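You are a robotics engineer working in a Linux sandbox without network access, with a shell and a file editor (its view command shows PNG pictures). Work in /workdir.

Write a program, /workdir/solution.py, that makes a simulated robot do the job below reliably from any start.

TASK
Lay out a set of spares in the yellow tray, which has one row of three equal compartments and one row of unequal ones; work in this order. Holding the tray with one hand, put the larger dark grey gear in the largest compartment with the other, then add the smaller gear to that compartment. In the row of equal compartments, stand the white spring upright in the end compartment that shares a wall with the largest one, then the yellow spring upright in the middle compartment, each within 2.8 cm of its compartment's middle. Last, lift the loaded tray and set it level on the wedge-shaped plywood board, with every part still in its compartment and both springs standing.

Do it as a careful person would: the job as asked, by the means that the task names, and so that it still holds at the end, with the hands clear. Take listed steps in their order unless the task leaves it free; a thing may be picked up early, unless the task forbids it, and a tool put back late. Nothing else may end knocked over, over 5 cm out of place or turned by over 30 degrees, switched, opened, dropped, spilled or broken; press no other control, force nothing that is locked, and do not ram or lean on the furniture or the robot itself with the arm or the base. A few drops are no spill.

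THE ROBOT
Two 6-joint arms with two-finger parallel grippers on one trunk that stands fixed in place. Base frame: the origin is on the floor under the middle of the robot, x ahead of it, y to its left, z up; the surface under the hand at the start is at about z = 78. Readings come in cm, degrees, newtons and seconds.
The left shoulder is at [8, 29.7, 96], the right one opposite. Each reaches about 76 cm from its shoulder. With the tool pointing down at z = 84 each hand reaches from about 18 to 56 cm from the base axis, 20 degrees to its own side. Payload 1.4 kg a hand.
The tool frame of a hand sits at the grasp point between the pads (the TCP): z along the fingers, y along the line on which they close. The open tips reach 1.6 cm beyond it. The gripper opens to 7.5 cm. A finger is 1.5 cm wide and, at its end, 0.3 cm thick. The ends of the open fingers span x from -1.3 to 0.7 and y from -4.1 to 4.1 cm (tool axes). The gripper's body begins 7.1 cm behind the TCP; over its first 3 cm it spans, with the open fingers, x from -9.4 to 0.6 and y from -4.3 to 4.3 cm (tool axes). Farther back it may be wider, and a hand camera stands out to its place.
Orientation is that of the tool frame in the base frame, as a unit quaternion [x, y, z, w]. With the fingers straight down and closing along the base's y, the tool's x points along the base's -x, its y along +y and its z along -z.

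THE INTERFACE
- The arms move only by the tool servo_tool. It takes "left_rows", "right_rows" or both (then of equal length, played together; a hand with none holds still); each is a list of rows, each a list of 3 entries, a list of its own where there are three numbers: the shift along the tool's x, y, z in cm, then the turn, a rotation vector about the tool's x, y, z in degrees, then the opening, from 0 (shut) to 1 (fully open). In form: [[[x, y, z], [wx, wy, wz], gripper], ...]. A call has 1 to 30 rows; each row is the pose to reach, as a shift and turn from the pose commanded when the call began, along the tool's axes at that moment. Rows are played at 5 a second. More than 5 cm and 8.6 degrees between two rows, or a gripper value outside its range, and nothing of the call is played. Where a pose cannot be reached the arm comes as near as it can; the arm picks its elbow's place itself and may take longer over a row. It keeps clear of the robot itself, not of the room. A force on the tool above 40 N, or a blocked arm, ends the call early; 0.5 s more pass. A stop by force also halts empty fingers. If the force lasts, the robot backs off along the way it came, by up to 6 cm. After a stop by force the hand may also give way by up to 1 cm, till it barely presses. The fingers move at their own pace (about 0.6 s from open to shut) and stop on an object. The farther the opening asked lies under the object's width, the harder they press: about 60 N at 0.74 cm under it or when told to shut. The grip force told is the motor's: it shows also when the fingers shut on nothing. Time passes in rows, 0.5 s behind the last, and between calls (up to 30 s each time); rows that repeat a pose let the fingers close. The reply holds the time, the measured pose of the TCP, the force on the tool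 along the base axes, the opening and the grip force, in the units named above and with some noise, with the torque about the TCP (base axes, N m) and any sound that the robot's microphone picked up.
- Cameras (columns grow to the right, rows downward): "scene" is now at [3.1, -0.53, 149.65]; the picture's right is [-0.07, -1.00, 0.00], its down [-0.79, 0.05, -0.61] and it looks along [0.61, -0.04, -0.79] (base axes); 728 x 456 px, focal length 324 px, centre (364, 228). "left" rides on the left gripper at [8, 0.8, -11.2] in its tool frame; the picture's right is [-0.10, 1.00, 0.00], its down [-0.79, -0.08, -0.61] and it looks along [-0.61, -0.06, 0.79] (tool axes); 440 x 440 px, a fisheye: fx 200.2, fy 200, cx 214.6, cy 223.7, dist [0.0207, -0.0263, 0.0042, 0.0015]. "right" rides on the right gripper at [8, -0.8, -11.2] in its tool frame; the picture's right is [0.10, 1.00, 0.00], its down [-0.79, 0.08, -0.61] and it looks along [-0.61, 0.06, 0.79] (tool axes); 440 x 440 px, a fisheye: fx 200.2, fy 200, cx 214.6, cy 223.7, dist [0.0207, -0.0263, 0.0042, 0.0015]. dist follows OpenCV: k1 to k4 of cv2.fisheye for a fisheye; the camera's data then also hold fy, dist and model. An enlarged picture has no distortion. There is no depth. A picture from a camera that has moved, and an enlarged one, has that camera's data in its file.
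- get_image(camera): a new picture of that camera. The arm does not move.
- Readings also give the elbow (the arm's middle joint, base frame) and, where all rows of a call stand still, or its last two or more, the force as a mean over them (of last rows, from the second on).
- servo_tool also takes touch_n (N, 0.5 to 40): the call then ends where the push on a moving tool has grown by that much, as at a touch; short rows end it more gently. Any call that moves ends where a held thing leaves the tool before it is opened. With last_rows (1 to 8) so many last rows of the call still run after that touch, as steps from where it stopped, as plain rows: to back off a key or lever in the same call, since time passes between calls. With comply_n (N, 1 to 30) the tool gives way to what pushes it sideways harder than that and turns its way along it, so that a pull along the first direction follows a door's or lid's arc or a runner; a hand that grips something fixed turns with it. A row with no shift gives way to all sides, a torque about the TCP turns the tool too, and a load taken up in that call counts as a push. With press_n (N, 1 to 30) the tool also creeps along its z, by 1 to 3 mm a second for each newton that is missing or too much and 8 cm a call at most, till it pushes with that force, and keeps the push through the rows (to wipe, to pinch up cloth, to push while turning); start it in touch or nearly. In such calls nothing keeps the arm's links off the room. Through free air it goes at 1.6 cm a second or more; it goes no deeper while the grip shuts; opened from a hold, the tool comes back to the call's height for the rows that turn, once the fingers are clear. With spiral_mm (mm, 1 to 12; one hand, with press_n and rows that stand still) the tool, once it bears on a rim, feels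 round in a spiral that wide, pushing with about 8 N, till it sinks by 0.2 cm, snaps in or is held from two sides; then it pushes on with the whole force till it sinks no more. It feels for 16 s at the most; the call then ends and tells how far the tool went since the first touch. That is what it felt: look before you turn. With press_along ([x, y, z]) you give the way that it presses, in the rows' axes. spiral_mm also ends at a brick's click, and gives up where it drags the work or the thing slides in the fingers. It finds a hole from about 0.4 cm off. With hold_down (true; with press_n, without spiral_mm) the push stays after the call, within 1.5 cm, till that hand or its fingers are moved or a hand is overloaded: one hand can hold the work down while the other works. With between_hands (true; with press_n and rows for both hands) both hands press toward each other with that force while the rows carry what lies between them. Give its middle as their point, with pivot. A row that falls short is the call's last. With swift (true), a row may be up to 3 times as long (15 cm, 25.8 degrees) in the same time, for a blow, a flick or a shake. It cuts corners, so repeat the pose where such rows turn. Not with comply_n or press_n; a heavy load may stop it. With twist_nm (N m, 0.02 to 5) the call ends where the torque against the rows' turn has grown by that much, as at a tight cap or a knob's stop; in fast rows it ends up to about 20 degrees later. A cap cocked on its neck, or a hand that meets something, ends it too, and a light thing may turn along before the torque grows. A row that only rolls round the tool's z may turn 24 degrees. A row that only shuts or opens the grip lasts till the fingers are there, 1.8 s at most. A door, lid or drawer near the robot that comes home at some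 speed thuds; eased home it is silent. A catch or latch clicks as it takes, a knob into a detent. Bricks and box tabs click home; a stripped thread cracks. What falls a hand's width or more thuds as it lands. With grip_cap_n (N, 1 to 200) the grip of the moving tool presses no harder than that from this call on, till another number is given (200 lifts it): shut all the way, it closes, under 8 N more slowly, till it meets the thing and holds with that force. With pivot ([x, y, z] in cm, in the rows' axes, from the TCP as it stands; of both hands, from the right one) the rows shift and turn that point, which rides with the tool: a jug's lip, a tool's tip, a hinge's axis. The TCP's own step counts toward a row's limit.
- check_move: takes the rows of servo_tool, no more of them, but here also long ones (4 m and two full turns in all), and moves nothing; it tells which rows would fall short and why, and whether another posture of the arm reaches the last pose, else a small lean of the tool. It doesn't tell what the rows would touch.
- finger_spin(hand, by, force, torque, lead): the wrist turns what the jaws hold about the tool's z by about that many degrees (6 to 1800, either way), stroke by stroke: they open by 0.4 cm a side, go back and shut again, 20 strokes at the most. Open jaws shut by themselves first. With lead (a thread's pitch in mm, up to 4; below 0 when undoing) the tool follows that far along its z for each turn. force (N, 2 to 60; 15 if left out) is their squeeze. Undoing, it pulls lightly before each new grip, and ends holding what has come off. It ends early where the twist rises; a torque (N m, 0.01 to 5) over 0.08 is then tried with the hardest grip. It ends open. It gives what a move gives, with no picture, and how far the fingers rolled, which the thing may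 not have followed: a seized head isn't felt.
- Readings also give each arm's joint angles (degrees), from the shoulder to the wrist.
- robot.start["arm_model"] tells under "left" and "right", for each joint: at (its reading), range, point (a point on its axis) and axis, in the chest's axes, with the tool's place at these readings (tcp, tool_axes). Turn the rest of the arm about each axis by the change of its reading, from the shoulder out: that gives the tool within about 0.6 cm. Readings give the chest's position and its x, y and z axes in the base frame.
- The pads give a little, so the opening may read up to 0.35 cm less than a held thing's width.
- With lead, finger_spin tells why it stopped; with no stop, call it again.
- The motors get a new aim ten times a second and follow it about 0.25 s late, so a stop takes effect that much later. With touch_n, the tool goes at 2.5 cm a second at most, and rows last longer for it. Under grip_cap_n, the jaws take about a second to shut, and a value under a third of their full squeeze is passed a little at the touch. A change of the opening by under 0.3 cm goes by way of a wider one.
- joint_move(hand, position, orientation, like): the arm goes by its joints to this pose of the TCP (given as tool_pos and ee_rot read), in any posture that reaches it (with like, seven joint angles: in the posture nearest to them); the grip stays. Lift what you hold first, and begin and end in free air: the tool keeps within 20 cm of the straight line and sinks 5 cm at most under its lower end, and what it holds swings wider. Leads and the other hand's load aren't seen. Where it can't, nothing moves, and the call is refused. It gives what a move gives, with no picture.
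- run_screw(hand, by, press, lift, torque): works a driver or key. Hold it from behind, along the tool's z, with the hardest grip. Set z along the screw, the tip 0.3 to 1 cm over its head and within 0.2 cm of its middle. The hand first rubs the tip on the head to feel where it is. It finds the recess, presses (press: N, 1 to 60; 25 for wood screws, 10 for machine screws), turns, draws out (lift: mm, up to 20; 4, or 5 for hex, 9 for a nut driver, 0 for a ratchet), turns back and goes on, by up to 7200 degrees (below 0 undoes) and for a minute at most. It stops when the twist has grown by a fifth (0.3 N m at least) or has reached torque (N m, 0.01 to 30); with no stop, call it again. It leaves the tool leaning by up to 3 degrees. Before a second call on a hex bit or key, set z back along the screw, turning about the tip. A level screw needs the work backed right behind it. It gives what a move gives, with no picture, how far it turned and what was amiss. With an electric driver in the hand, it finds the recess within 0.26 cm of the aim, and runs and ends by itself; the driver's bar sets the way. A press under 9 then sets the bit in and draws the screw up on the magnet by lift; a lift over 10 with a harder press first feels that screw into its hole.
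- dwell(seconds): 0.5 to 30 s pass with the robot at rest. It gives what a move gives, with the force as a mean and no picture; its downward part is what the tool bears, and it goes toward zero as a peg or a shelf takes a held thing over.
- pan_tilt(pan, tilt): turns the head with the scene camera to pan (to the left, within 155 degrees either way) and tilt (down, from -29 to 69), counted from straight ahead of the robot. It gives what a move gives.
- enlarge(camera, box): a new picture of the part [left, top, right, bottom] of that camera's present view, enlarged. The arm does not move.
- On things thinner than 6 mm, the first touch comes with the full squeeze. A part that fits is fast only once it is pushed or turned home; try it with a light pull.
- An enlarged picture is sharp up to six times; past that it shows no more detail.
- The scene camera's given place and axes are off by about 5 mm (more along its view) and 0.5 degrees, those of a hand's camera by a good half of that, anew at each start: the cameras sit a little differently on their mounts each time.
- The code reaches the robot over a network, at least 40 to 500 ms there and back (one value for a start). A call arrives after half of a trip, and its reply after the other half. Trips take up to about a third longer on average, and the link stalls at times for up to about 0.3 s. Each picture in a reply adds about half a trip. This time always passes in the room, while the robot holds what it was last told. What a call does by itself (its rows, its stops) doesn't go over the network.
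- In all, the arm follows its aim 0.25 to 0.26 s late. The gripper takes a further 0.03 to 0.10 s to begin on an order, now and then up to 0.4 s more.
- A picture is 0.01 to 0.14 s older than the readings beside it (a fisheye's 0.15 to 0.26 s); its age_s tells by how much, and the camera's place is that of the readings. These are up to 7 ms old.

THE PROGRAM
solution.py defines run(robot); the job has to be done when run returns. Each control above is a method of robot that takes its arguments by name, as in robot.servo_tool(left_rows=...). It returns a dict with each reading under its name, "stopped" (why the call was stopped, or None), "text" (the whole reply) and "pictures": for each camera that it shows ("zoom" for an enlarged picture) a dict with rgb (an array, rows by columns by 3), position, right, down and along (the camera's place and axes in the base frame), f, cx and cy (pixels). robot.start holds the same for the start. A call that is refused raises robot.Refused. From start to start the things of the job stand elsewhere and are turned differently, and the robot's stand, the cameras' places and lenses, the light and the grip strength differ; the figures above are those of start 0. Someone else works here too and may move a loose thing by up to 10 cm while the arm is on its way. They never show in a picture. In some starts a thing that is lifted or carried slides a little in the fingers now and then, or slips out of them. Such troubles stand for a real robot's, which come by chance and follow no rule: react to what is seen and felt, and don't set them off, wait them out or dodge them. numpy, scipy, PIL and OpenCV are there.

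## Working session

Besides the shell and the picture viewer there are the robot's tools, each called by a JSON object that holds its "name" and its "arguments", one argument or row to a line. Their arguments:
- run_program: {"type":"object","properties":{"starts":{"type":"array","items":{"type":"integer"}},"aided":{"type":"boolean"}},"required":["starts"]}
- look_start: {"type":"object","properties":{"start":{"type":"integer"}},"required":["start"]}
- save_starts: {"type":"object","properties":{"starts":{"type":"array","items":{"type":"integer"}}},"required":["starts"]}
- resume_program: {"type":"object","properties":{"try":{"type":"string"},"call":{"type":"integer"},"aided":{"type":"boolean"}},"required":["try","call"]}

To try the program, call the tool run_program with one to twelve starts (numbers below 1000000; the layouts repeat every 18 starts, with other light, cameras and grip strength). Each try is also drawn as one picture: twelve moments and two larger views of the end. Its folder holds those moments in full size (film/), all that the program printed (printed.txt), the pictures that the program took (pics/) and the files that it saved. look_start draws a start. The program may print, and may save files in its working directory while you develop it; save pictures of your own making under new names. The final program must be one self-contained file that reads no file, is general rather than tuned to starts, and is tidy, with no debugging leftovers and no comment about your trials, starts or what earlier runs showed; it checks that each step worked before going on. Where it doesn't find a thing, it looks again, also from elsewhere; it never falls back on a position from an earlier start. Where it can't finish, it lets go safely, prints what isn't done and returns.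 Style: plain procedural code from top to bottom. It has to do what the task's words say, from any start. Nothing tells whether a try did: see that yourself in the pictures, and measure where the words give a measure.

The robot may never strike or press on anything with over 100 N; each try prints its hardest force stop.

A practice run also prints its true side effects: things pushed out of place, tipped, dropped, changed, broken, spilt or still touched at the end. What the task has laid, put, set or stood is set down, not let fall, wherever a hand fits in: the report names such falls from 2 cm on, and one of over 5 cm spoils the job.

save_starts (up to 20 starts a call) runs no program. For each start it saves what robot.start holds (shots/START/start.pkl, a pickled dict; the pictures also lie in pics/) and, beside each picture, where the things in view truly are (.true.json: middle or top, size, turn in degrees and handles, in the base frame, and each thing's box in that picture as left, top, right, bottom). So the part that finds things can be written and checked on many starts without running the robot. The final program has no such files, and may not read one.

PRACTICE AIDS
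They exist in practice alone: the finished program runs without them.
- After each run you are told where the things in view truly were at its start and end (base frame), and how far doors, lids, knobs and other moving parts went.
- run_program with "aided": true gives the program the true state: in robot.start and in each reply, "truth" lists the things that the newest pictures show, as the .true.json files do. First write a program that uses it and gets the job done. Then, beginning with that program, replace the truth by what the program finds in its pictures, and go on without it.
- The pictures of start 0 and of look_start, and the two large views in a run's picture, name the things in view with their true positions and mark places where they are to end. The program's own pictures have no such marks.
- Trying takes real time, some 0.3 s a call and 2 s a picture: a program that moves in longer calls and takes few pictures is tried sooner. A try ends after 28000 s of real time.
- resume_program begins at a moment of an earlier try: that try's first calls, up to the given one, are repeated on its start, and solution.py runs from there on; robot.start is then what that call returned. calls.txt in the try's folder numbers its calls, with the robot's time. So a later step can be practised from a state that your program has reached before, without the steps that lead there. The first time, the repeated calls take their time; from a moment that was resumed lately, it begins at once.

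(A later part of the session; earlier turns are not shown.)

View /workdir/v/ends024.png

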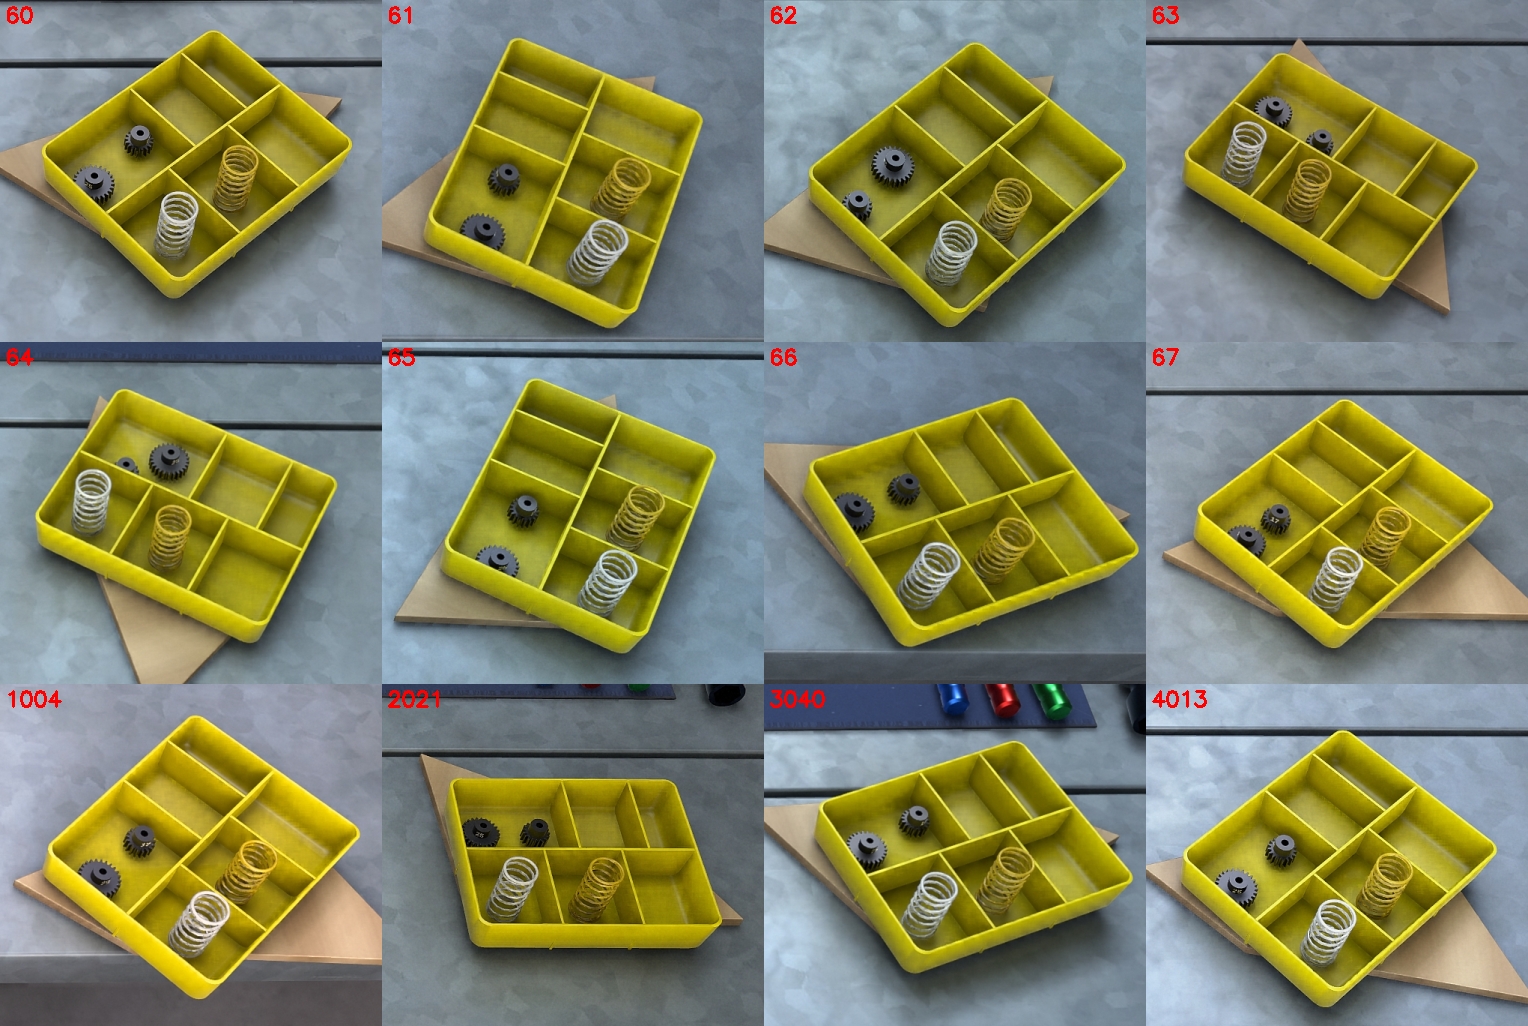

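{"name": "run_program", "arguments": {
  "starts": [9000,18001,27002,36003,45004,54015,123457,234568,345679,456790,777777,999999]
}}

```text
start 9000: the program ran to its end; ended at 364 s after 211 calls; force stops 0; side effects: none; picture: runs/025_start9000/film.png
truly, at the start (base frame, cm): pinion gear middle [34.6, 7.9, 78.7], turned 13.0 degrees; parts tray middle [54.1, 19.7, 79.5], turned -151.0 degrees; parts tray large compartment top [49.1, 20.6, 78.2], turned -151.0 degrees; pinion gear middle [56.3, 34.3, 78.7], turned -122.0 degrees; shock spring middle [50.5, 37.4, 80.2], turned 88.0 degrees; parts tray top [54.1, 19.7, 78.4], turned -151.0 degrees; shock spring middle [40.5, 41.3, 80.2], turned -156.0 degrees; plywood offcut middle [41.5, -21.9, 78.4], turned 19.0 degrees; insulating tape middle [46.0, 49.7, 78.9], turned -90.0 degrees
truly, at the end (base frame, cm): pinion gear middle [41.2, -26.7, 79.9], turned -116.0 degrees; parts tray middle [41.8, -21.6, 80.3], turned -50.0 degrees; parts tray large compartment top [41.9, -26.6, 79.0], turned -50.0 degrees; pinion gear middle [43.8, -28.5, 79.9], turned 8.0 degrees; shock spring middle [48.1, -24.0, 81.4], turned -155.0 degrees; parts tray top [41.8, -21.6, 79.2], turned -50.0 degrees; shock spring middle [44.7, -19.8, 81.4], turned -39.0 degrees; plywood offcut middle [41.5, -21.9, 78.4], turned 19.0 degrees; insulating tape middle [46.0, 49.7, 78.9], turned -90.0 degrees; marker pen middle [42.0, -88.0, 78.9], turned -70.0 degrees
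truly, parts that move: rear left body pad turns from -12 (shut) to 12 (open) degrees: -0 at the start, -0 to -0 on the way, -0 at the end; front left steering knuckle turns from -18 (shut) to 18 (open) degrees: 0 at the start, 0 to 0 on the way, 0 at the end; motor fan rotor turns from 0 (shut) to 360 (open) degrees: 0 at the start, 0 to 0 on the way, 0 at the end; front left body pad turns from -12 (shut) to 12 (open) degrees: -0 at the start, -0 to -0 on the way, -0 at the end; front left wheel hub turns from 0 (shut) to 360 (open) degrees: -0 at the start, -0 to -0 on the way, -0 at the end; rear left wheel hub turns from 0 (shut) to 360 (open) degrees: 0 at the start, 0 to 0 on the way, 0 at the end; left battery strap turns from 0 (shut) to 100 (open) degrees: -0 at the start, -0 to -0 on the way, -0 at the end
Looking again, as the tray has slipped out.
Done: the loaded tray stands on the board.

start 18001: the program ran to its end; ended at 388 s after 194 calls; force stops 0; side effects: none; picture: runs/025_start18001/film.png
truly, at the start (base frame, cm): pinion gear middle [45.9, -19.6, 78.7], turned -100.0 degrees; parts tray middle [59.6, -15.0, 79.5], turned 65.0 degrees; parts tray large compartment top [64.1, -12.8, 78.2], turned 65.0 degrees; pinion gear middle [49.3, 12.0, 78.7], turned -85.0 degrees; shock spring middle [49.6, 3.0, 80.2], turned 51.0 degrees; parts tray top [59.6, -15.0, 78.4], turned 65.0 degrees; shock spring middle [43.3, -0.3, 80.2], turned 172.0 degrees; plywood offcut middle [52.0, -48.1, 78.4], turned 74.0 degrees; insulating tape middle [51.0, 26.5, 78.9], turned -90.0 degrees
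truly, at the end (base frame, cm): pinion gear middle [54.2, -50.2, 79.9], turned 164.0 degrees; parts tray middle [51.9, -47.4, 80.3], turned 10.0 degrees; parts tray large compartment top [56.3, -49.9, 79.0], turned 10.0 degrees; pinion gear middle [57.0, -49.6, 79.9], turned 125.0 degrees; shock spring middle [56.3, -43.3, 81.4], turned -74.0 degrees; parts tray top [51.9, -47.4, 79.2], turned 10.0 degrees; shock spring middle [51.3, -44.2, 81.4], turned 57.0 degrees; plywood offcut middle [52.0, -48.1, 78.4], turned 74.0 degrees
truly, parts that move: front left steering knuckle turns from -18 (shut) to 18 (open) degrees: 0 at the start, 0 to 0 on the way, 0 at the end; motor fan rotor turns from 0 (shut) to 360 (open) degrees: 0 at the start, 0 to 0 on the way, 0 at the end; rear left body pad turns from -12 (shut) to 12 (open) degrees: -0 at the start, -0 to -0 on the way, -0 at the end; left battery strap turns from 0 (shut) to 100 (open) degrees: -0 at the start, -0 to -0 on the way, -0 at the end; rear left wheel hub turns from 0 (shut) to 360 (open) degrees: 0 at the start, 0 to 0 on the way, 0 at the end; front left wheel hub turns from 0 (shut) to 360 (open) degrees: -0 at the start, -0 to -0 on the way, -0 at the end
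Done: the loaded tray stands on the board.

start 27002: the program ran to its end; ended at 391 s after 210 calls; force stops 0; side effects: none; picture: runs/025_start27002/film.png
truly, at the start (base frame, cm): pinion gear middle [58.9, -23.9, 78.7], turned 107.0 degrees; parts tray middle [48.9, -10.6, 79.5], turned -9.0 degrees; parts tray large compartment top [52.3, -14.4, 78.2], turned -9.0 degrees; pinion gear middle [64.4, 7.8, 78.7], turned -131.0 degrees; shock spring middle [59.9, 16.1, 80.2], turned -77.0 degrees; parts tray top [48.9, -10.6, 78.4], turned -9.0 degrees; shock spring middle [43.3, 6.8, 80.2], turned -152.0 degrees; plywood offcut middle [56.6, -43.1, 78.4], turned 3.0 degrees; insulating tape middle [51.0, 21.9, 78.9], turned -90.0 degrees
truly, at the end (base frame, cm): pinion gear middle [56.6, -36.5, 79.9], turned 90.0 degrees; parts tray middle [56.9, -43.1, 80.3], turned 121.0 degrees; parts tray large compartment top [57.7, -38.2, 79.0], turned 121.0 degrees; pinion gear middle [58.8, -40.3, 79.9], turned -171.0 degrees; shock spring middle [51.4, -40.2, 81.4], turned -90.0 degrees; parts tray top [56.9, -43.1, 79.2], turned 121.0 degrees; shock spring middle [54.0, -44.5, 81.4], turned -166.0 degrees; plywood offcut middle [56.6, -43.1, 78.4], turned 3.0 degrees
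truly, parts that move: front left steering knuckle turns from -18 (shut) to 18 (open) degrees: 0 at the start, 0 to 0 on the way, 0 at the end; motor fan rotor turns from 0 (shut) to 360 (open) degrees: 0 at the start, 0 to 0 on the way, 0 at the end; rear left wheel hub turns from 0 (shut) to 360 (open) degrees: 0 at the start, 0 to 0 on the way, 0 at the end; rear left body pad turns from -12 (shut) to 12 (open) degrees: -0 at the start, -0 to -0 on the way, -0 at the end; front left wheel hub turns from 0 (shut) to 360 (open) degrees: -0 at the start, -0 to -0 on the way, -0 at the end; front left body pad turns from -12 (shut) to 12 (open) degrees: -0 at the start, -0 to -0 on the way, -0 at the end
Done: the loaded tray stands on the board.

start 36003: the program ran to its end; ended at 384 s after 232 calls; force stops 0; side effects: none; picture: runs/025_start36003/film.png
truly, at the start (base frame, cm): pinion gear middle [49.8, -26.7, 78.7], turned -73.0 degrees; parts tray middle [53.7, -9.1, 79.5], turned -117.0 degrees; parts tray large compartment top [49.1, -11.1, 78.2], turned -117.0 degrees; pinion gear middle [59.8, 11.5, 78.7], turned 72.0 degrees; shock spring middle [56.8, 20.8, 80.2], turned 149.0 degrees; parts tray top [53.7, -9.1, 78.4], turned -117.0 degrees; shock spring middle [52.8, 13.3, 80.2], turned 124.0 degrees; plywood offcut middle [55.9, -45.8, 78.4], turned 155.0 degrees; insulating tape middle [51.0, 30.6, 78.9], turned -90.0 degrees
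truly, at the end (base frame, cm): pinion gear middle [58.7, -39.4, 79.9], turned -86.0 degrees; parts tray middle [55.6, -45.0, 80.3], turned 90.0 degrees; parts tray large compartment top [58.8, -41.1, 79.0], turned 90.0 degrees; pinion gear middle [58.8, -43.1, 79.9], turned -9.0 degrees; shock spring middle [52.3, -39.9, 81.4], turned 43.0 degrees; parts tray top [55.6, -45.0, 79.2], turned 90.0 degrees; shock spring middle [52.3, -45.3, 81.4], turned 41.0 degrees; plywood offcut middle [55.9, -45.8, 78.4], turned 155.0 degrees; marker pen middle [47.0, -83.0, 78.9], turned -70.0 degrees
truly, parts that move: rear left body pad turns from -12 (shut) to 12 (open) degrees: -0 at the start, -0 to -0 on the way, -0 at the end; rear left wheel hub turns from 0 (shut) to 360 (open) degrees: 0 at the start, 0 to 0 on the way, 0 at the end; front left steering knuckle turns from -18 (shut) to 18 (open) degrees: 0 at the start, 0 to 0 on the way, 0 at the end; left battery strap turns from 0 (shut) to 100 (open) degrees: -0 at the start, -0 to -0 on the way, -0 at the end; motor fan rotor turns from 0 (shut) to 360 (open) degrees: 0 at the start, 0 to 0 on the way, 0 at the end; front left body pad turns from -12 (shut) to 12 (open) degrees: -0 at the start, -0 to -0 on the way, -0 at the end; front left wheel hub turns from 0 (shut) to 360 (open) degrees: -0 at the start, -0 to -0 on the way, -0 at the end
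Done: the loaded tray stands on the board.

start 45004: the program ran to its end; ended at 390 s after 215 calls; force stops 0; side effects: none; picture: runs/025_start45004/film.png
truly, at the start (base frame, cm): pinion gear middle [39.4, -0.5, 78.7], turned -77.0 degrees; parts tray middle [45.8, 14.6, 79.5], turned 52.0 degrees; parts tray large compartment top [50.7, 15.7, 78.2], turned 52.0 degrees; pinion gear middle [44.9, 38.0, 78.7], turned 27.0 degrees; shock spring middle [60.8, 19.8, 80.2], turned -148.0 degrees; parts tray top [45.8, 14.6, 78.4], turned 52.0 degrees; shock spring middle [57.4, 32.4, 80.2], turned -112.0 degrees; plywood offcut middle [49.0, -24.1, 78.4], turned 152.0 degrees; insulating tape middle [51.0, 46.3, 78.9], turned -90.0 degrees
truly, at the end (base frame, cm): pinion gear middle [52.7, -18.4, 79.9], turned -159.0 degrees; parts tray middle [48.5, -23.7, 80.3], turned 80.0 degrees; parts tray large compartment top [52.3, -20.4, 79.0], turned 80.0 degrees; pinion gear middle [51.9, -22.8, 79.9], turned -93.0 degrees; shock spring middle [46.1, -18.1, 81.4], turned 158.0 degrees; parts tray top [48.5, -23.7, 79.2], turned 80.0 degrees; shock spring middle [45.2, -23.0, 81.4], turned 156.0 degrees; plywood offcut middle [49.0, -24.1, 78.4], turned 152.0 degrees; insulating tape middle [51.0, 46.3, 78.9], turned -90.0 degrees
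truly, parts that move: front left steering knuckle turns from -18 (shut) to 18 (open) degrees: 0 at the start, 0 to 0 on the way, 0 at the end; rear left body pad turns from -12 (shut) to 12 (open) degrees: -0 at the start, -0 to -0 on the way, -0 at the end; motor fan rotor turns from 0 (shut) to 360 (open) degrees: 0 at the start, 0 to 0 on the way, 0 at the end; front left body pad turns from -12 (shut) to 12 (open) degrees: -0 at the start, -0 to -0 on the way, -0 at the end; rear left wheel hub turns from 0 (shut) to 360 (open) degrees: 0 at the start, 0 to 0 on the way, 0 at the end; front left wheel hub turns from 0 (shut) to 360 (open) degrees: -0 at the start, -0 to -0 on the way, -0 at the end
Looking again, as the larger gear is not where it should be.
Done: the loaded tray stands on the board.

start 54015: the program ran to its end; ended at 396 s after 240 calls; force stops 0; side effects: none; picture: runs/025_start54015/film.png
truly, at the start (base frame, cm): pinion gear middle [60.9, -17.6, 78.7], turned 7.0 degrees; parts tray middle [56.5, -3.1, 79.5], turned -129.0 degrees; parts tray large compartment top [51.6, -4.1, 78.2], turned -129.0 degrees; pinion gear middle [47.7, 18.2, 78.7], turned -117.0 degrees; shock spring middle [62.5, 28.2, 80.2], turned -32.0 degrees; parts tray top [56.5, -3.1, 78.4], turned -129.0 degrees; shock spring middle [47.2, 23.3, 80.2], turned -99.0 degrees; plywood offcut middle [57.9, -37.0, 78.4], turned -95.0 degrees; insulating tape middle [56.0, 32.3, 78.9], turned -90.0 degrees
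truly, at the end (base frame, cm): pinion gear middle [61.6, -38.3, 79.9], turned -72.0 degrees; parts tray middle [58.0, -37.9, 80.3], turned 50.0 degrees; parts tray large compartment top [63.0, -36.9, 79.0], turned 50.0 degrees; pinion gear middle [63.7, -36.0, 79.9], turned 102.0 degrees; shock spring middle [58.9, -31.9, 81.4], turned -132.0 degrees; parts tray top [58.0, -37.9, 79.2], turned 50.0 degrees; shock spring middle [55.5, -36.1, 81.4], turned 171.0 degrees; plywood offcut middle [57.9, -37.0, 78.4], turned -95.0 degrees
truly, parts that move: left battery strap turns from 0 (shut) to 100 (open) degrees: -0 at the start, -0 to -0 on the way, -0 at the end; rear left wheel hub turns from 0 (shut) to 360 (open) degrees: 0 at the start, 0 to 0 on the way, 0 at the end; rear left body pad turns from -12 (shut) to 12 (open) degrees: -0 at the start, -0 to -0 on the way, -0 at the end; motor fan rotor turns from 0 (shut) to 360 (open) degrees: 0 at the start, 0 to 0 on the way, 0 at the end; front left steering knuckle turns from -18 (shut) to 18 (open) degrees: 0 at the start, 0 to 0 on the way, 0 at the end; front left wheel hub turns from 0 (shut) to 360 (open) degrees: -0 at the start, -0 to -0 on the way, -0 at the end
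Looking again, as the tray is not where it should be.
Done: the loaded tray stands on the board.

start 123457: the program ran to its end; ended at 815 s after 417 calls; force stops 0; side effects: none; picture: runs/025_start123457/film.png
truly, at the start (base frame, cm): pinion gear middle [60.4, -15.5, 78.7], turned 126.0 degrees; parts tray middle [60.0, 4.8, 79.5], turned 179.0 degrees; parts tray large compartment top [56.1, 8.0, 78.2], turned 179.0 degrees; pinion gear middle [44.4, 14.9, 78.7], turned -58.0 degrees; shock spring middle [54.2, 15.1, 80.2], turned -55.0 degrees; parts tray top [60.0, 4.8, 78.4], turned 179.0 degrees; shock spring middle [48.9, 16.2, 80.2], turned 133.0 degrees; plywood offcut middle [55.0, -31.9, 78.4], turned 3.0 degrees; insulating tape middle [52.1, 38.0, 78.9], turned -90.0 degrees
truly, at the end (base frame, cm): pinion gear middle [54.7, -25.5, 79.9], turned 114.0 degrees; parts tray middle [55.3, -31.7, 80.3], turned 130.0 degrees; parts tray large compartment top [55.3, -26.6, 79.0], turned 130.0 degrees; pinion gear middle [56.9, -28.4, 79.9], turned -167.0 degrees; shock spring middle [49.7, -29.8, 81.4], turned -50.0 degrees; parts tray top [55.3, -31.7, 79.2], turned 130.0 degrees; shock spring middle [53.1, -33.5, 81.4], turned 118.0 degrees; plywood offcut middle [55.0, -31.9, 78.4], turned 3.0 degrees
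truly, parts that move: rear left body pad turns from -12 (shut) to 12 (open) degrees: -0 at the start, -0 to -0 on the way, -0 at the end; motor fan rotor turns from 0 (shut) to 360 (open) degrees: 0 at the start, 0 to 0 on the way, 0 at the end; front left wheel hub turns from 0 (shut) to 360 (open) degrees: -0 at the start, -0 to -0 on the way, -0 at the end; front left steering knuckle turns from -18 (shut) to 18 (open) degrees: 0 at the start, 0 to 0 on the way, 0 at the end; left battery strap turns from 0 (shut) to 100 (open) degrees: -0 at the start, -0 to -0 on the way, -0 at the end; rear left wheel hub turns from 0 (shut) to 360 (open) degrees: 0 at the start, 0 to 0 on the way, 0 at the end; front left body pad turns from -12 (shut) to 12 (open) degrees: -0 at the start, -0 to -0 on the way, -0 at the end
Looking again, as the smaller gear is not where it should be.
Looking again, as the smaller gear is not where it should be.
Looking again, as the smaller gear is not where it should be.
Looking again, as the smaller gear is not where it should be.
Looking again, as the smaller gear is not where it should be.
Looking again, as the smaller gear is not where it should be.
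Looking again, as the smaller gear is not where it should be.
Looking again, as the white spring is not where it should be.
Looking again, as the white spring is not where it should be.
Done: the loaded tray stands on the board.

start 234568: the program ran to its end; ended at 331 s after 182 calls; force stops 0; side effects: none; picture: runs/025_start234568/film.png
truly, at the start (base frame, cm): pinion gear middle [34.6, 0.8, 78.7], turned -52.0 degrees; parts tray middle [49.5, 8.8, 79.5], turned 70.0 degrees; parts tray large compartment top [53.9, 11.3, 78.2], turned 70.0 degrees; pinion gear middle [56.0, 52.2, 78.7], turned -161.0 degrees; shock spring middle [44.3, 33.4, 80.2], turned 63.0 degrees; parts tray top [49.5, 8.8, 78.4], turned 70.0 degrees; shock spring middle [38.2, 33.5, 80.2], turned -30.0 degrees; plywood offcut middle [50.4, -12.9, 78.4], turned -70.0 degrees; insulating tape middle [46.0, 57.8, 78.9], turned -90.0 degrees
truly, at the end (base frame, cm): pinion gear middle [55.2, -12.8, 79.9], turned -86.0 degrees; parts tray middle [50.5, -13.4, 80.3], turned 60.0 degrees; parts tray large compartment top [55.2, -11.7, 79.0], turned 60.0 degrees; pinion gear middle [54.3, -9.9, 79.9], turned 132.0 degrees; shock spring middle [50.3, -7.5, 81.4], turned -24.0 degrees; parts tray top [50.5, -13.4, 79.2], turned 60.0 degrees; shock spring middle [47.8, -12.1, 81.4], turned -140.0 degrees; plywood offcut middle [50.4, -12.9, 78.4], turned -70.0 degrees; insulating tape middle [46.0, 57.8, 78.9], turned -90.0 degrees; marker pen middle [42.0, -83.0, 78.9], turned -70.0 degrees
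truly, parts that move: front left steering knuckle turns from -18 (shut) to 18 (open) degrees: 0 at the start, 0 to 0 on the way, 0 at the end; front left body pad turns from -12 (shut) to 12 (open) degrees: -0 at the start, -0 to -0 on the way, -0 at the end; rear left body pad turns from -12 (shut) to 12 (open) degrees: -0 at the start, -0 to -0 on the way, -0 at the end; motor fan rotor turns from 0 (shut) to 360 (open) degrees: 0 at the start, 0 to 0 on the way, 0 at the end; front left wheel hub turns from 0 (shut) to 360 (open) degrees: -0 at the start, -0 to -0 on the way, -0 at the end; rear left wheel hub turns from 0 (shut) to 360 (open) degrees: 0 at the start, 0 to 0 on the way, 0 at the end
Looking again, as the larger gear is not where it should be.
Done: the loaded tray stands on the board.

start 345679: the program ran to its end; ended at 332 s after 203 calls; force stops 0; side effects: none; picture: runs/025_start345679/film.png
truly, at the start (base frame, cm): pinion gear middle [46.6, -2.3, 78.7], turned -65.0 degrees; parts tray middle [57.5, 0.9, 79.5], turned -80.0 degrees; parts tray large compartment top [55.0, -3.5, 78.2], turned -80.0 degrees; pinion gear middle [52.6, 23.3, 78.7], turned -171.0 degrees; shock spring middle [52.5, 34.5, 80.2], turned 178.0 degrees; parts tray top [57.5, 0.9, 78.4], turned -80.0 degrees; shock spring middle [49.7, 18.1, 80.2], turned -29.0 degrees; plywood offcut middle [42.7, -29.9, 78.4], turned -137.0 degrees; insulating tape middle [46.0, 42.3, 78.9], turned -90.0 degrees
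truly, at the end (base frame, cm): pinion gear middle [38.6, -24.6, 79.9], turned -14.0 degrees; parts tray middle [42.0, -30.0, 80.3], turned 151.0 degrees; parts tray large compartment top [40.1, -25.3, 79.0], turned 151.0 degrees; pinion gear middle [41.9, -26.5, 79.9], turned -180.0 degrees; shock spring middle [35.7, -30.1, 81.4], turned 139.0 degrees; parts tray top [42.0, -30.0, 79.2], turned 151.0 degrees; shock spring middle [40.7, -32.9, 81.4], turned -40.0 degrees; plywood offcut middle [42.7, -29.9, 78.4], turned -137.0 degrees; insulating tape middle [46.0, 42.3, 78.9], turned -90.0 degrees; marker pen middle [42.0, -88.0, 78.9], turned -70.0 degrees
truly, parts that move: rear left body pad turns from -12 (shut) to 12 (open) degrees: -0 at the start, -0 to -0 on the way, -0 at the end; front left steering knuckle turns from -18 (shut) to 18 (open) degrees: 0 at the start, 0 to 0 on the way, 0 at the end; motor fan rotor turns from 0 (shut) to 360 (open) degrees: 0 at the start, 0 to 0 on the way, 0 at the end; front left wheel hub turns from 0 (shut) to 360 (open) degrees: -0 at the start, -0 to -0 on the way, -0 at the end; front left body pad turns from -12 (shut) to 12 (open) degrees: -0 at the start, -0 to -0 on the way, -0 at the end; rear left wheel hub turns from 0 (shut) to 360 (open) degrees: 0 at the start, 0 to 0 on the way, 0 at the end
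Done: the loaded tray stands on the board.

start 456790: the program ran to its end; ended at 434 s after 201 calls; force stops 0; side effects: none; picture: runs/025_start456790/film.png
truly, at the start (base frame, cm): pinion gear middle [39.4, -0.5, 78.7], turned -77.0 degrees; parts tray middle [45.8, 14.6, 79.5], turned 52.0 degrees; parts tray large compartment top [50.7, 15.7, 78.2], turned 52.0 degrees; pinion gear middle [44.9, 38.0, 78.7], turned 27.0 degrees; shock spring middle [60.8, 19.8, 80.2], turned -148.0 degrees; parts tray top [45.8, 14.6, 78.4], turned 52.0 degrees; shock spring middle [57.4, 32.4, 80.2], turned -112.0 degrees; plywood offcut middle [49.0, -24.1, 78.4], turned 152.0 degrees; insulating tape middle [51.0, 46.3, 78.9], turned -90.0 degrees
truly, at the end (base frame, cm): pinion gear middle [52.5, -18.7, 79.9], turned -154.0 degrees; parts tray middle [48.4, -23.8, 80.3], turned 80.0 degrees; parts tray large compartment top [52.3, -20.6, 79.0], turned 80.0 degrees; pinion gear middle [51.9, -23.0, 79.9], turned -96.0 degrees; shock spring middle [46.2, -18.3, 81.4], turned 154.0 degrees; parts tray top [48.4, -23.8, 79.2], turned 80.0 degrees; shock spring middle [45.2, -23.1, 81.4], turned 155.0 degrees; plywood offcut middle [49.0, -24.1, 78.4], turned 152.0 degrees; insulating tape middle [51.0, 46.3, 78.9], turned -90.0 degrees
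truly, parts that move: front left steering knuckle turns from -18 (shut) to 18 (open) degrees: 0 at the start, 0 to 0 on the way, 0 at the end; front left body pad turns from -12 (shut) to 12 (open) degrees: -0 at the start, -0 to -0 on the way, -0 at the end; rear left body pad turns from -12 (shut) to 12 (open) degrees: -0 at the start, -0 to -0 on the way, -0 at the end; motor fan rotor turns from 0 (shut) to 360 (open) degrees: 0 at the start, 0 to 0 on the way, 0 at the end; front left wheel hub turns from 0 (shut) to 360 (open) degrees: -0 at the start, -0 to -0 on the way, -0 at the end; rear left wheel hub turns from 0 (shut) to 360 (open) degrees: 0 at the start, 0 to 0 on the way, 0 at the end; left battery strap turns from 0 (shut) to 100 (open) degrees: -0 at the start, -0 to -0 on the way, -0 at the end
Done: the loaded tray stands on the board.

start 777777: the program ran to its end; ended at 334 s after 204 calls; force stops 0; side effects: none; picture: runs/025_start777777/film.png
truly, at the start (base frame, cm): pinion gear middle [60.9, -17.6, 78.7], turned 7.0 degrees; parts tray middle [56.5, -3.1, 79.5], turned -129.0 degrees; parts tray large compartment top [51.6, -4.1, 78.2], turned -129.0 degrees; pinion gear middle [47.7, 18.2, 78.7], turned -117.0 degrees; shock spring middle [62.5, 28.2, 80.2], turned -32.0 degrees; parts tray top [56.5, -3.1, 78.4], turned -129.0 degrees; shock spring middle [47.2, 23.3, 80.2], turned -99.0 degrees; plywood offcut middle [57.9, -37.0, 78.4], turned -95.0 degrees; insulating tape middle [56.0, 32.3, 78.9], turned -90.0 degrees
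truly, at the end (base frame, cm): pinion gear middle [52.4, -34.3, 79.9], turned 38.0 degrees; parts tray middle [57.7, -37.3, 80.3], turned 180.0 degrees; parts tray large compartment top [53.8, -34.1, 79.0], turned 180.0 degrees; pinion gear middle [56.2, -33.5, 79.9], turned -108.0 degrees; shock spring middle [52.7, -40.5, 81.4], turned -28.0 degrees; parts tray top [57.7, -37.3, 79.2], turned 180.0 degrees; shock spring middle [57.8, -40.6, 81.4], turned -99.0 degrees; plywood offcut middle [57.9, -37.0, 78.4], turned -95.0 degrees
truly, parts that move: rear left body pad turns from -12 (shut) to 12 (open) degrees: -0 at the start, -0 to -0 on the way, -0 at the end; left battery strap turns from 0 (shut) to 100 (open) degrees: -0 at the start, -0 to -0 on the way, -0 at the end; rear left wheel hub turns from 0 (shut) to 360 (open) degrees: 0 at the start, 0 to 0 on the way, 0 at the end; front left steering knuckle turns from -18 (shut) to 18 (open) degrees: 0 at the start, 0 to 0 on the way, 0 at the end; motor fan rotor turns from 0 (shut) to 360 (open) degrees: 0 at the start, 0 to 0 on the way, 0 at the end; front left wheel hub turns from 0 (shut) to 360 (open) degrees: -0 at the start, -0 to -0 on the way, -0 at the end
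Done: the loaded tray stands on the board.

start 999999: the program ran to its end; ended at 415 s after 239 calls; force stops 0; side effects: none; picture: runs/025_start999999/film.png
truly, at the start (base frame, cm): pinion gear middle [63.2, -12.6, 78.7], turned 128.0 degrees; parts tray middle [57.3, 7.1, 79.5], turned 154.0 degrees; parts tray large compartment top [55.2, 11.7, 78.2], turned 154.0 degrees; pinion gear middle [57.8, 22.7, 78.7], turned 109.0 degrees; shock spring middle [53.8, 32.3, 80.2], turned 122.0 degrees; parts tray top [57.3, 7.1, 78.4], turned 154.0 degrees; shock spring middle [43.7, 10.6, 80.2], turned -140.0 degrees; plywood offcut middle [55.5, -27.7, 78.4], turned 119.0 degrees; insulating tape middle [56.0, 39.4, 78.9], turned -90.0 degrees
truly, at the end (base frame, cm): pinion gear middle [61.1, -24.9, 79.9], turned -122.0 degrees; parts tray middle [55.0, -27.1, 80.3], turned 61.0 degrees; parts tray large compartment top [59.7, -25.3, 79.0], turned 61.0 degrees; pinion gear middle [57.8, -26.9, 79.9], turned -20.0 degrees; shock spring middle [54.9, -20.8, 81.4], turned 10.0 degrees; parts tray top [55.0, -27.1, 79.2], turned 61.0 degrees; shock spring middle [52.2, -25.7, 81.4], turned 129.0 degrees; plywood offcut middle [55.5, -27.7, 78.4], turned 119.0 degrees
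truly, parts that move: rear left body pad turns from -12 (shut) to 12 (open) degrees: -0 at the start, -0 to -0 on the way, -0 at the end; front left wheel hub turns from 0 (shut) to 360 (open) degrees: -0 at the start, -0 to -0 on the way, -0 at the end; front left steering knuckle turns from -18 (shut) to 18 (open) degrees: 0 at the start, 0 to 0 on the way, 0 at the end; motor fan rotor turns from 0 (shut) to 360 (open) degrees: 0 at the start, 0 to 0 on the way, 0 at the end; left battery strap turns from 0 (shut) to 100 (open) degrees: -0 at the start, -0 to -0 on the way, -0 at the end; front left body pad turns from -12 (shut) to 12 (open) degrees: -0 at the start, -0 to -0 on the way, -0 at the end; rear left wheel hub turns from 0 (shut) to 360 (open) degrees: 0 at the start, 0 to 0 on the way, 0 at the end
Looking again, as the larger gear has slipped out.
Done: the loaded tray stands on the board.
```

View /workdir/runs/024_start67/film.png

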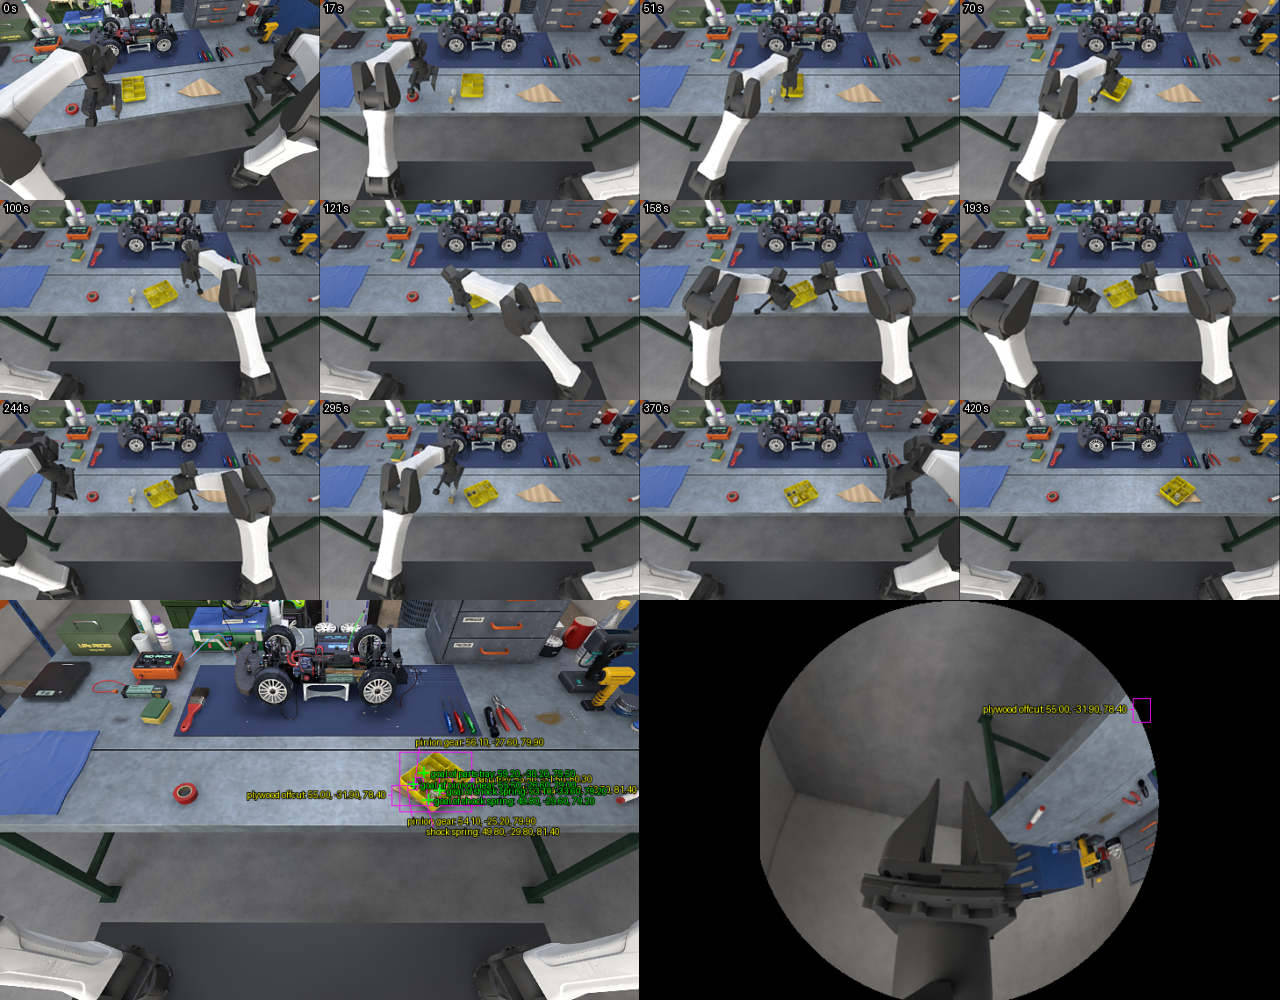

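```bash
cd /workdir && sed -n 95,200p runs/025_start123457/calls.txt | cut -c1-110; ls runs/025_start123457/pics | grep png | tr '\n' ' '; cat mont.py
```

```text
95 176.2 s servo_tool
96 176.4 s get_image
97 176.9 s enlarge
98 183.8 s servo_tool
99 184.0 s get_image
100 184.4 s enlarge
101 186.1 s servo_tool
102 188.4 s servo_tool
103 188.6 s get_image
104 188.9 s enlarge
105 190.4 s servo_tool
106 192.8 s servo_tool
107 197.0 s servo_tool
108 198.6 s joint_move
109 200.1 s servo_tool
110 202.6 s servo_tool
111 203.9 s servo_tool
112 206.4 s servo_tool
113 211.1 s servo_tool
114 212.7 s joint_move
115 212.9 s enlarge
116 213.2 s enlarge
117 213.4 s enlarge
118 214.0 s enlarge
119 226.1 s joint_move
120 231.0 s servo_tool
121 231.2 s get_image
122 233.1 s servo_tool
123 235.3 s servo_tool
124 235.5 s get_image
125 237.3 s servo_tool
126 237.4 s get_image
127 240.6 s joint_move
128 245.7 s servo_tool
129 245.9 s get_image
130 246.3 s enlarge
131 247.9 s servo_tool
132 250.0 s servo_tool
133 250.2 s get_image
134 250.6 s enlarge
135 252.0 s servo_tool
136 254.5 s servo_tool
137 259.2 s servo_tool
138 260.9 s joint_move
139 262.3 s servo_tool
140 264.9 s servo_tool
141 266.1 s servo_tool
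142 268.7 s servo_tool
143 273.4 s servo_tool
144 275.0 s joint_move
145 275.2 s enlarge
146 275.4 s enlarge
147 275.7 s enlarge
148 276.2 s enlarge
149 287.7 s joint_move
150 292.6 s servo_tool
151 292.8 s get_image
152 294.6 s servo_tool
153 296.7 s servo_tool
154 296.9 s get_image
155 298.6 s servo_tool
156 298.8 s get_image
157 301.8 s joint_move
158 306.1 s servo_tool
159 306.3 s get_image
160 306.8 s enlarge
161 308.4 s servo_tool
162 310.7 s servo_tool
163 310.9 s get_image
164 311.3 s enlarge
165 312.7 s servo_tool
166 315.2 s servo_tool
167 319.3 s servo_tool
168 320.9 s joint_move
169 322.4 s servo_tool
170 324.9 s servo_tool
171 326.2 s servo_tool
172 328.7 s servo_tool
173 333.4 s servo_tool
174 335.0 s joint_move
175 335.2 s enlarge
176 335.5 s enlarge
177 335.8 s enlarge
178 336.2 s enlarge
179 347.3 s joint_move
180 352.2 s servo_tool
181 352.4 s get_image
182 354.2 s servo_tool
183 356.3 s servo_tool
184 356.5 s get_image
185 358.3 s servo_tool
186 358.4 s get_image
187 361.5 s joint_move
188 367.4 s servo_tool
189 367.6 s get_image
190 368.0 s enlarge
191 369.6 s servo_tool
192 371.7 s servo_tool
193 371.9 s get_image
194 372.2 s enlarge
195 373.7 s servo_tool
196 376.2 s servo_tool
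197 381.7 s servo_tool
198 383.3 s joint_move
199 384.8 s servo_tool
200 387.3 s servo_tool
000_left.png 000_right.png 000_scene.png 002_scene.png 005_zoom.png 006_zoom.png 007_zoom.png 008_zoom.png 013_zoom.png 014_left.png 016_left.png 023_zoom.png 024_right.png 026_right.png 034_left.png 036_left.png 040_left.png 042_left.png 045_left.png 047_left.png 049_left.png 052_left.png 054_left.png 055_zoom.png 058_left.png 063_left.png 070_right.png 071_zoom.png 074_right.png 075_zoom.png 081_right.png 087_right.png 088_zoom.png 091_right.png 094_right.png 096_right.png 100_left.png 101_zoom.png 105_left.png 106_zoom.png 111_left.png 116_left.png 117_zoom.png 120_left.png 121_zoom.png 124_left.png 125_zoom.png 138_zoom.png 139_zoom.png 140_zoom.png 141_zoom.png 145_right.png 148_right.png 150_right.png 154_left.png 155_zoom.png 158_left.png 159_zoom.png 172_zoom.png 173_zoom.png 174_zoom.png 175_zoom.png 179_right.png 182_right.png 184_right.png 188_left.png 189_zoom.png 192_left.png 193_zoom.png 205_zoom.png 206_zoom.png 207_zoom.png 208_zoom.png 212_right.png 215_right.png 217_right.png 221_left.png 222_zoom.png 225_left.png 226_zoom.png 238_zoom.png 239_zoom.png 240_zoom.png 241_zoom.png 245_right.png 248_right.png 250_right.png 253_left.png 255_left.png 256_zoom.png 260_left.png 261_zoom.png 273_zoom.png 274_zoom.png 275_zoom.png 276_zoom.png 279_right.png 282_right.png 285_right.png 288_left.png 289_zoom.png 292_left.png 293_zoom.png 305_zoom.png 306_zoom.png 307_zoom.png 308_zoom.png 312_right.png 315_right.png 317_right.png 320_right.png 322_right.png 325_left.png 326_zoom.png 329_left.png 330_zoom.png 336_left.png 338_left.png 343_left.png 344_zoom.png 356_zoom.png 357_zoom.png 358_zoom.png 359_zoom.png 363_left.png 364_zoom.png 369_zoom.png 370_zoom.png 371_zoom.png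 372_zoom.png 375_left.png 376_zoom.png 382_zoom.png 383_zoom.png 384_zoom.png 385_zoom.png 388_left.png 389_zoom.png 392_left.png 393_zoom.png 398_left.png 403_left.png 404_zoom.png 406_left.png 407_zoom.png 410_left.png 411_zoom.png 415_left.png 417_left.png 423_left.png 424_zoom.png 430_right.png 433_right.png 435_right.png 437_right.png 439_right.png 441_right.png 443_right.png 446_right.png 448_right.png 449_zoom.png 451_right.png 455_right.png 460_zoom.png 461_zoom.png 462_zoom.png 463_zoom.png import sys
from PIL import Image, ImageDraw
def mont(files,out,cols=2,scale=1.0):
    ims=[Image.open(f).convert('RGB') if isinstance(f,str) else Image.fromarray(f) for f in files]
    ims=[i.resize((int(i.width*scale),int(i.height*scale)),Image.LANCZOS) for i in ims]
    rows=[ims[i:i+cols] for i in range(0,len(ims),cols)]
    W=max(sum(i.width for i in r) for r in rows);H=sum(max(i.height for i in r) for r in rows)
    M=Image.new('RGB',(W,H));y=0;k=0
    for r in rows:
        x=0
        for i in r:
            M.paste(i,(x,y))
            if isinstance(files[k],str): ImageDraw.Draw(M).text((x+2,y+2),files[k].split('/')[-1][:-4],fill=(255,0,255))
            x+=i.width;k+=1
        y+=max(i.height for i in r)
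    M.save(out)
if __name__=='__main__':
    mont(sys.argv[4:],sys.argv[1],int(sys.argv[2]),float(sys.argv[3]))
```

```bash
cd /workdir && P=runs/025_start123457/pics; python3 mont.py v/m123457.png 5 0.65 $P/121_zoom.png $P/125_zoom.png $P/155_zoom.png $P/159_zoom.png $P/193_zoom.png $P/226_zoom.png $P/261_zoom.png $P/293_zoom.png $P/326_zoom.png $P/330_zoom.png $P/364_zoom.png $P/376_zoom.png $P/389_zoom.png $P/393_zoom.png $P/407_zoom.png
```

```text
(no output)
```

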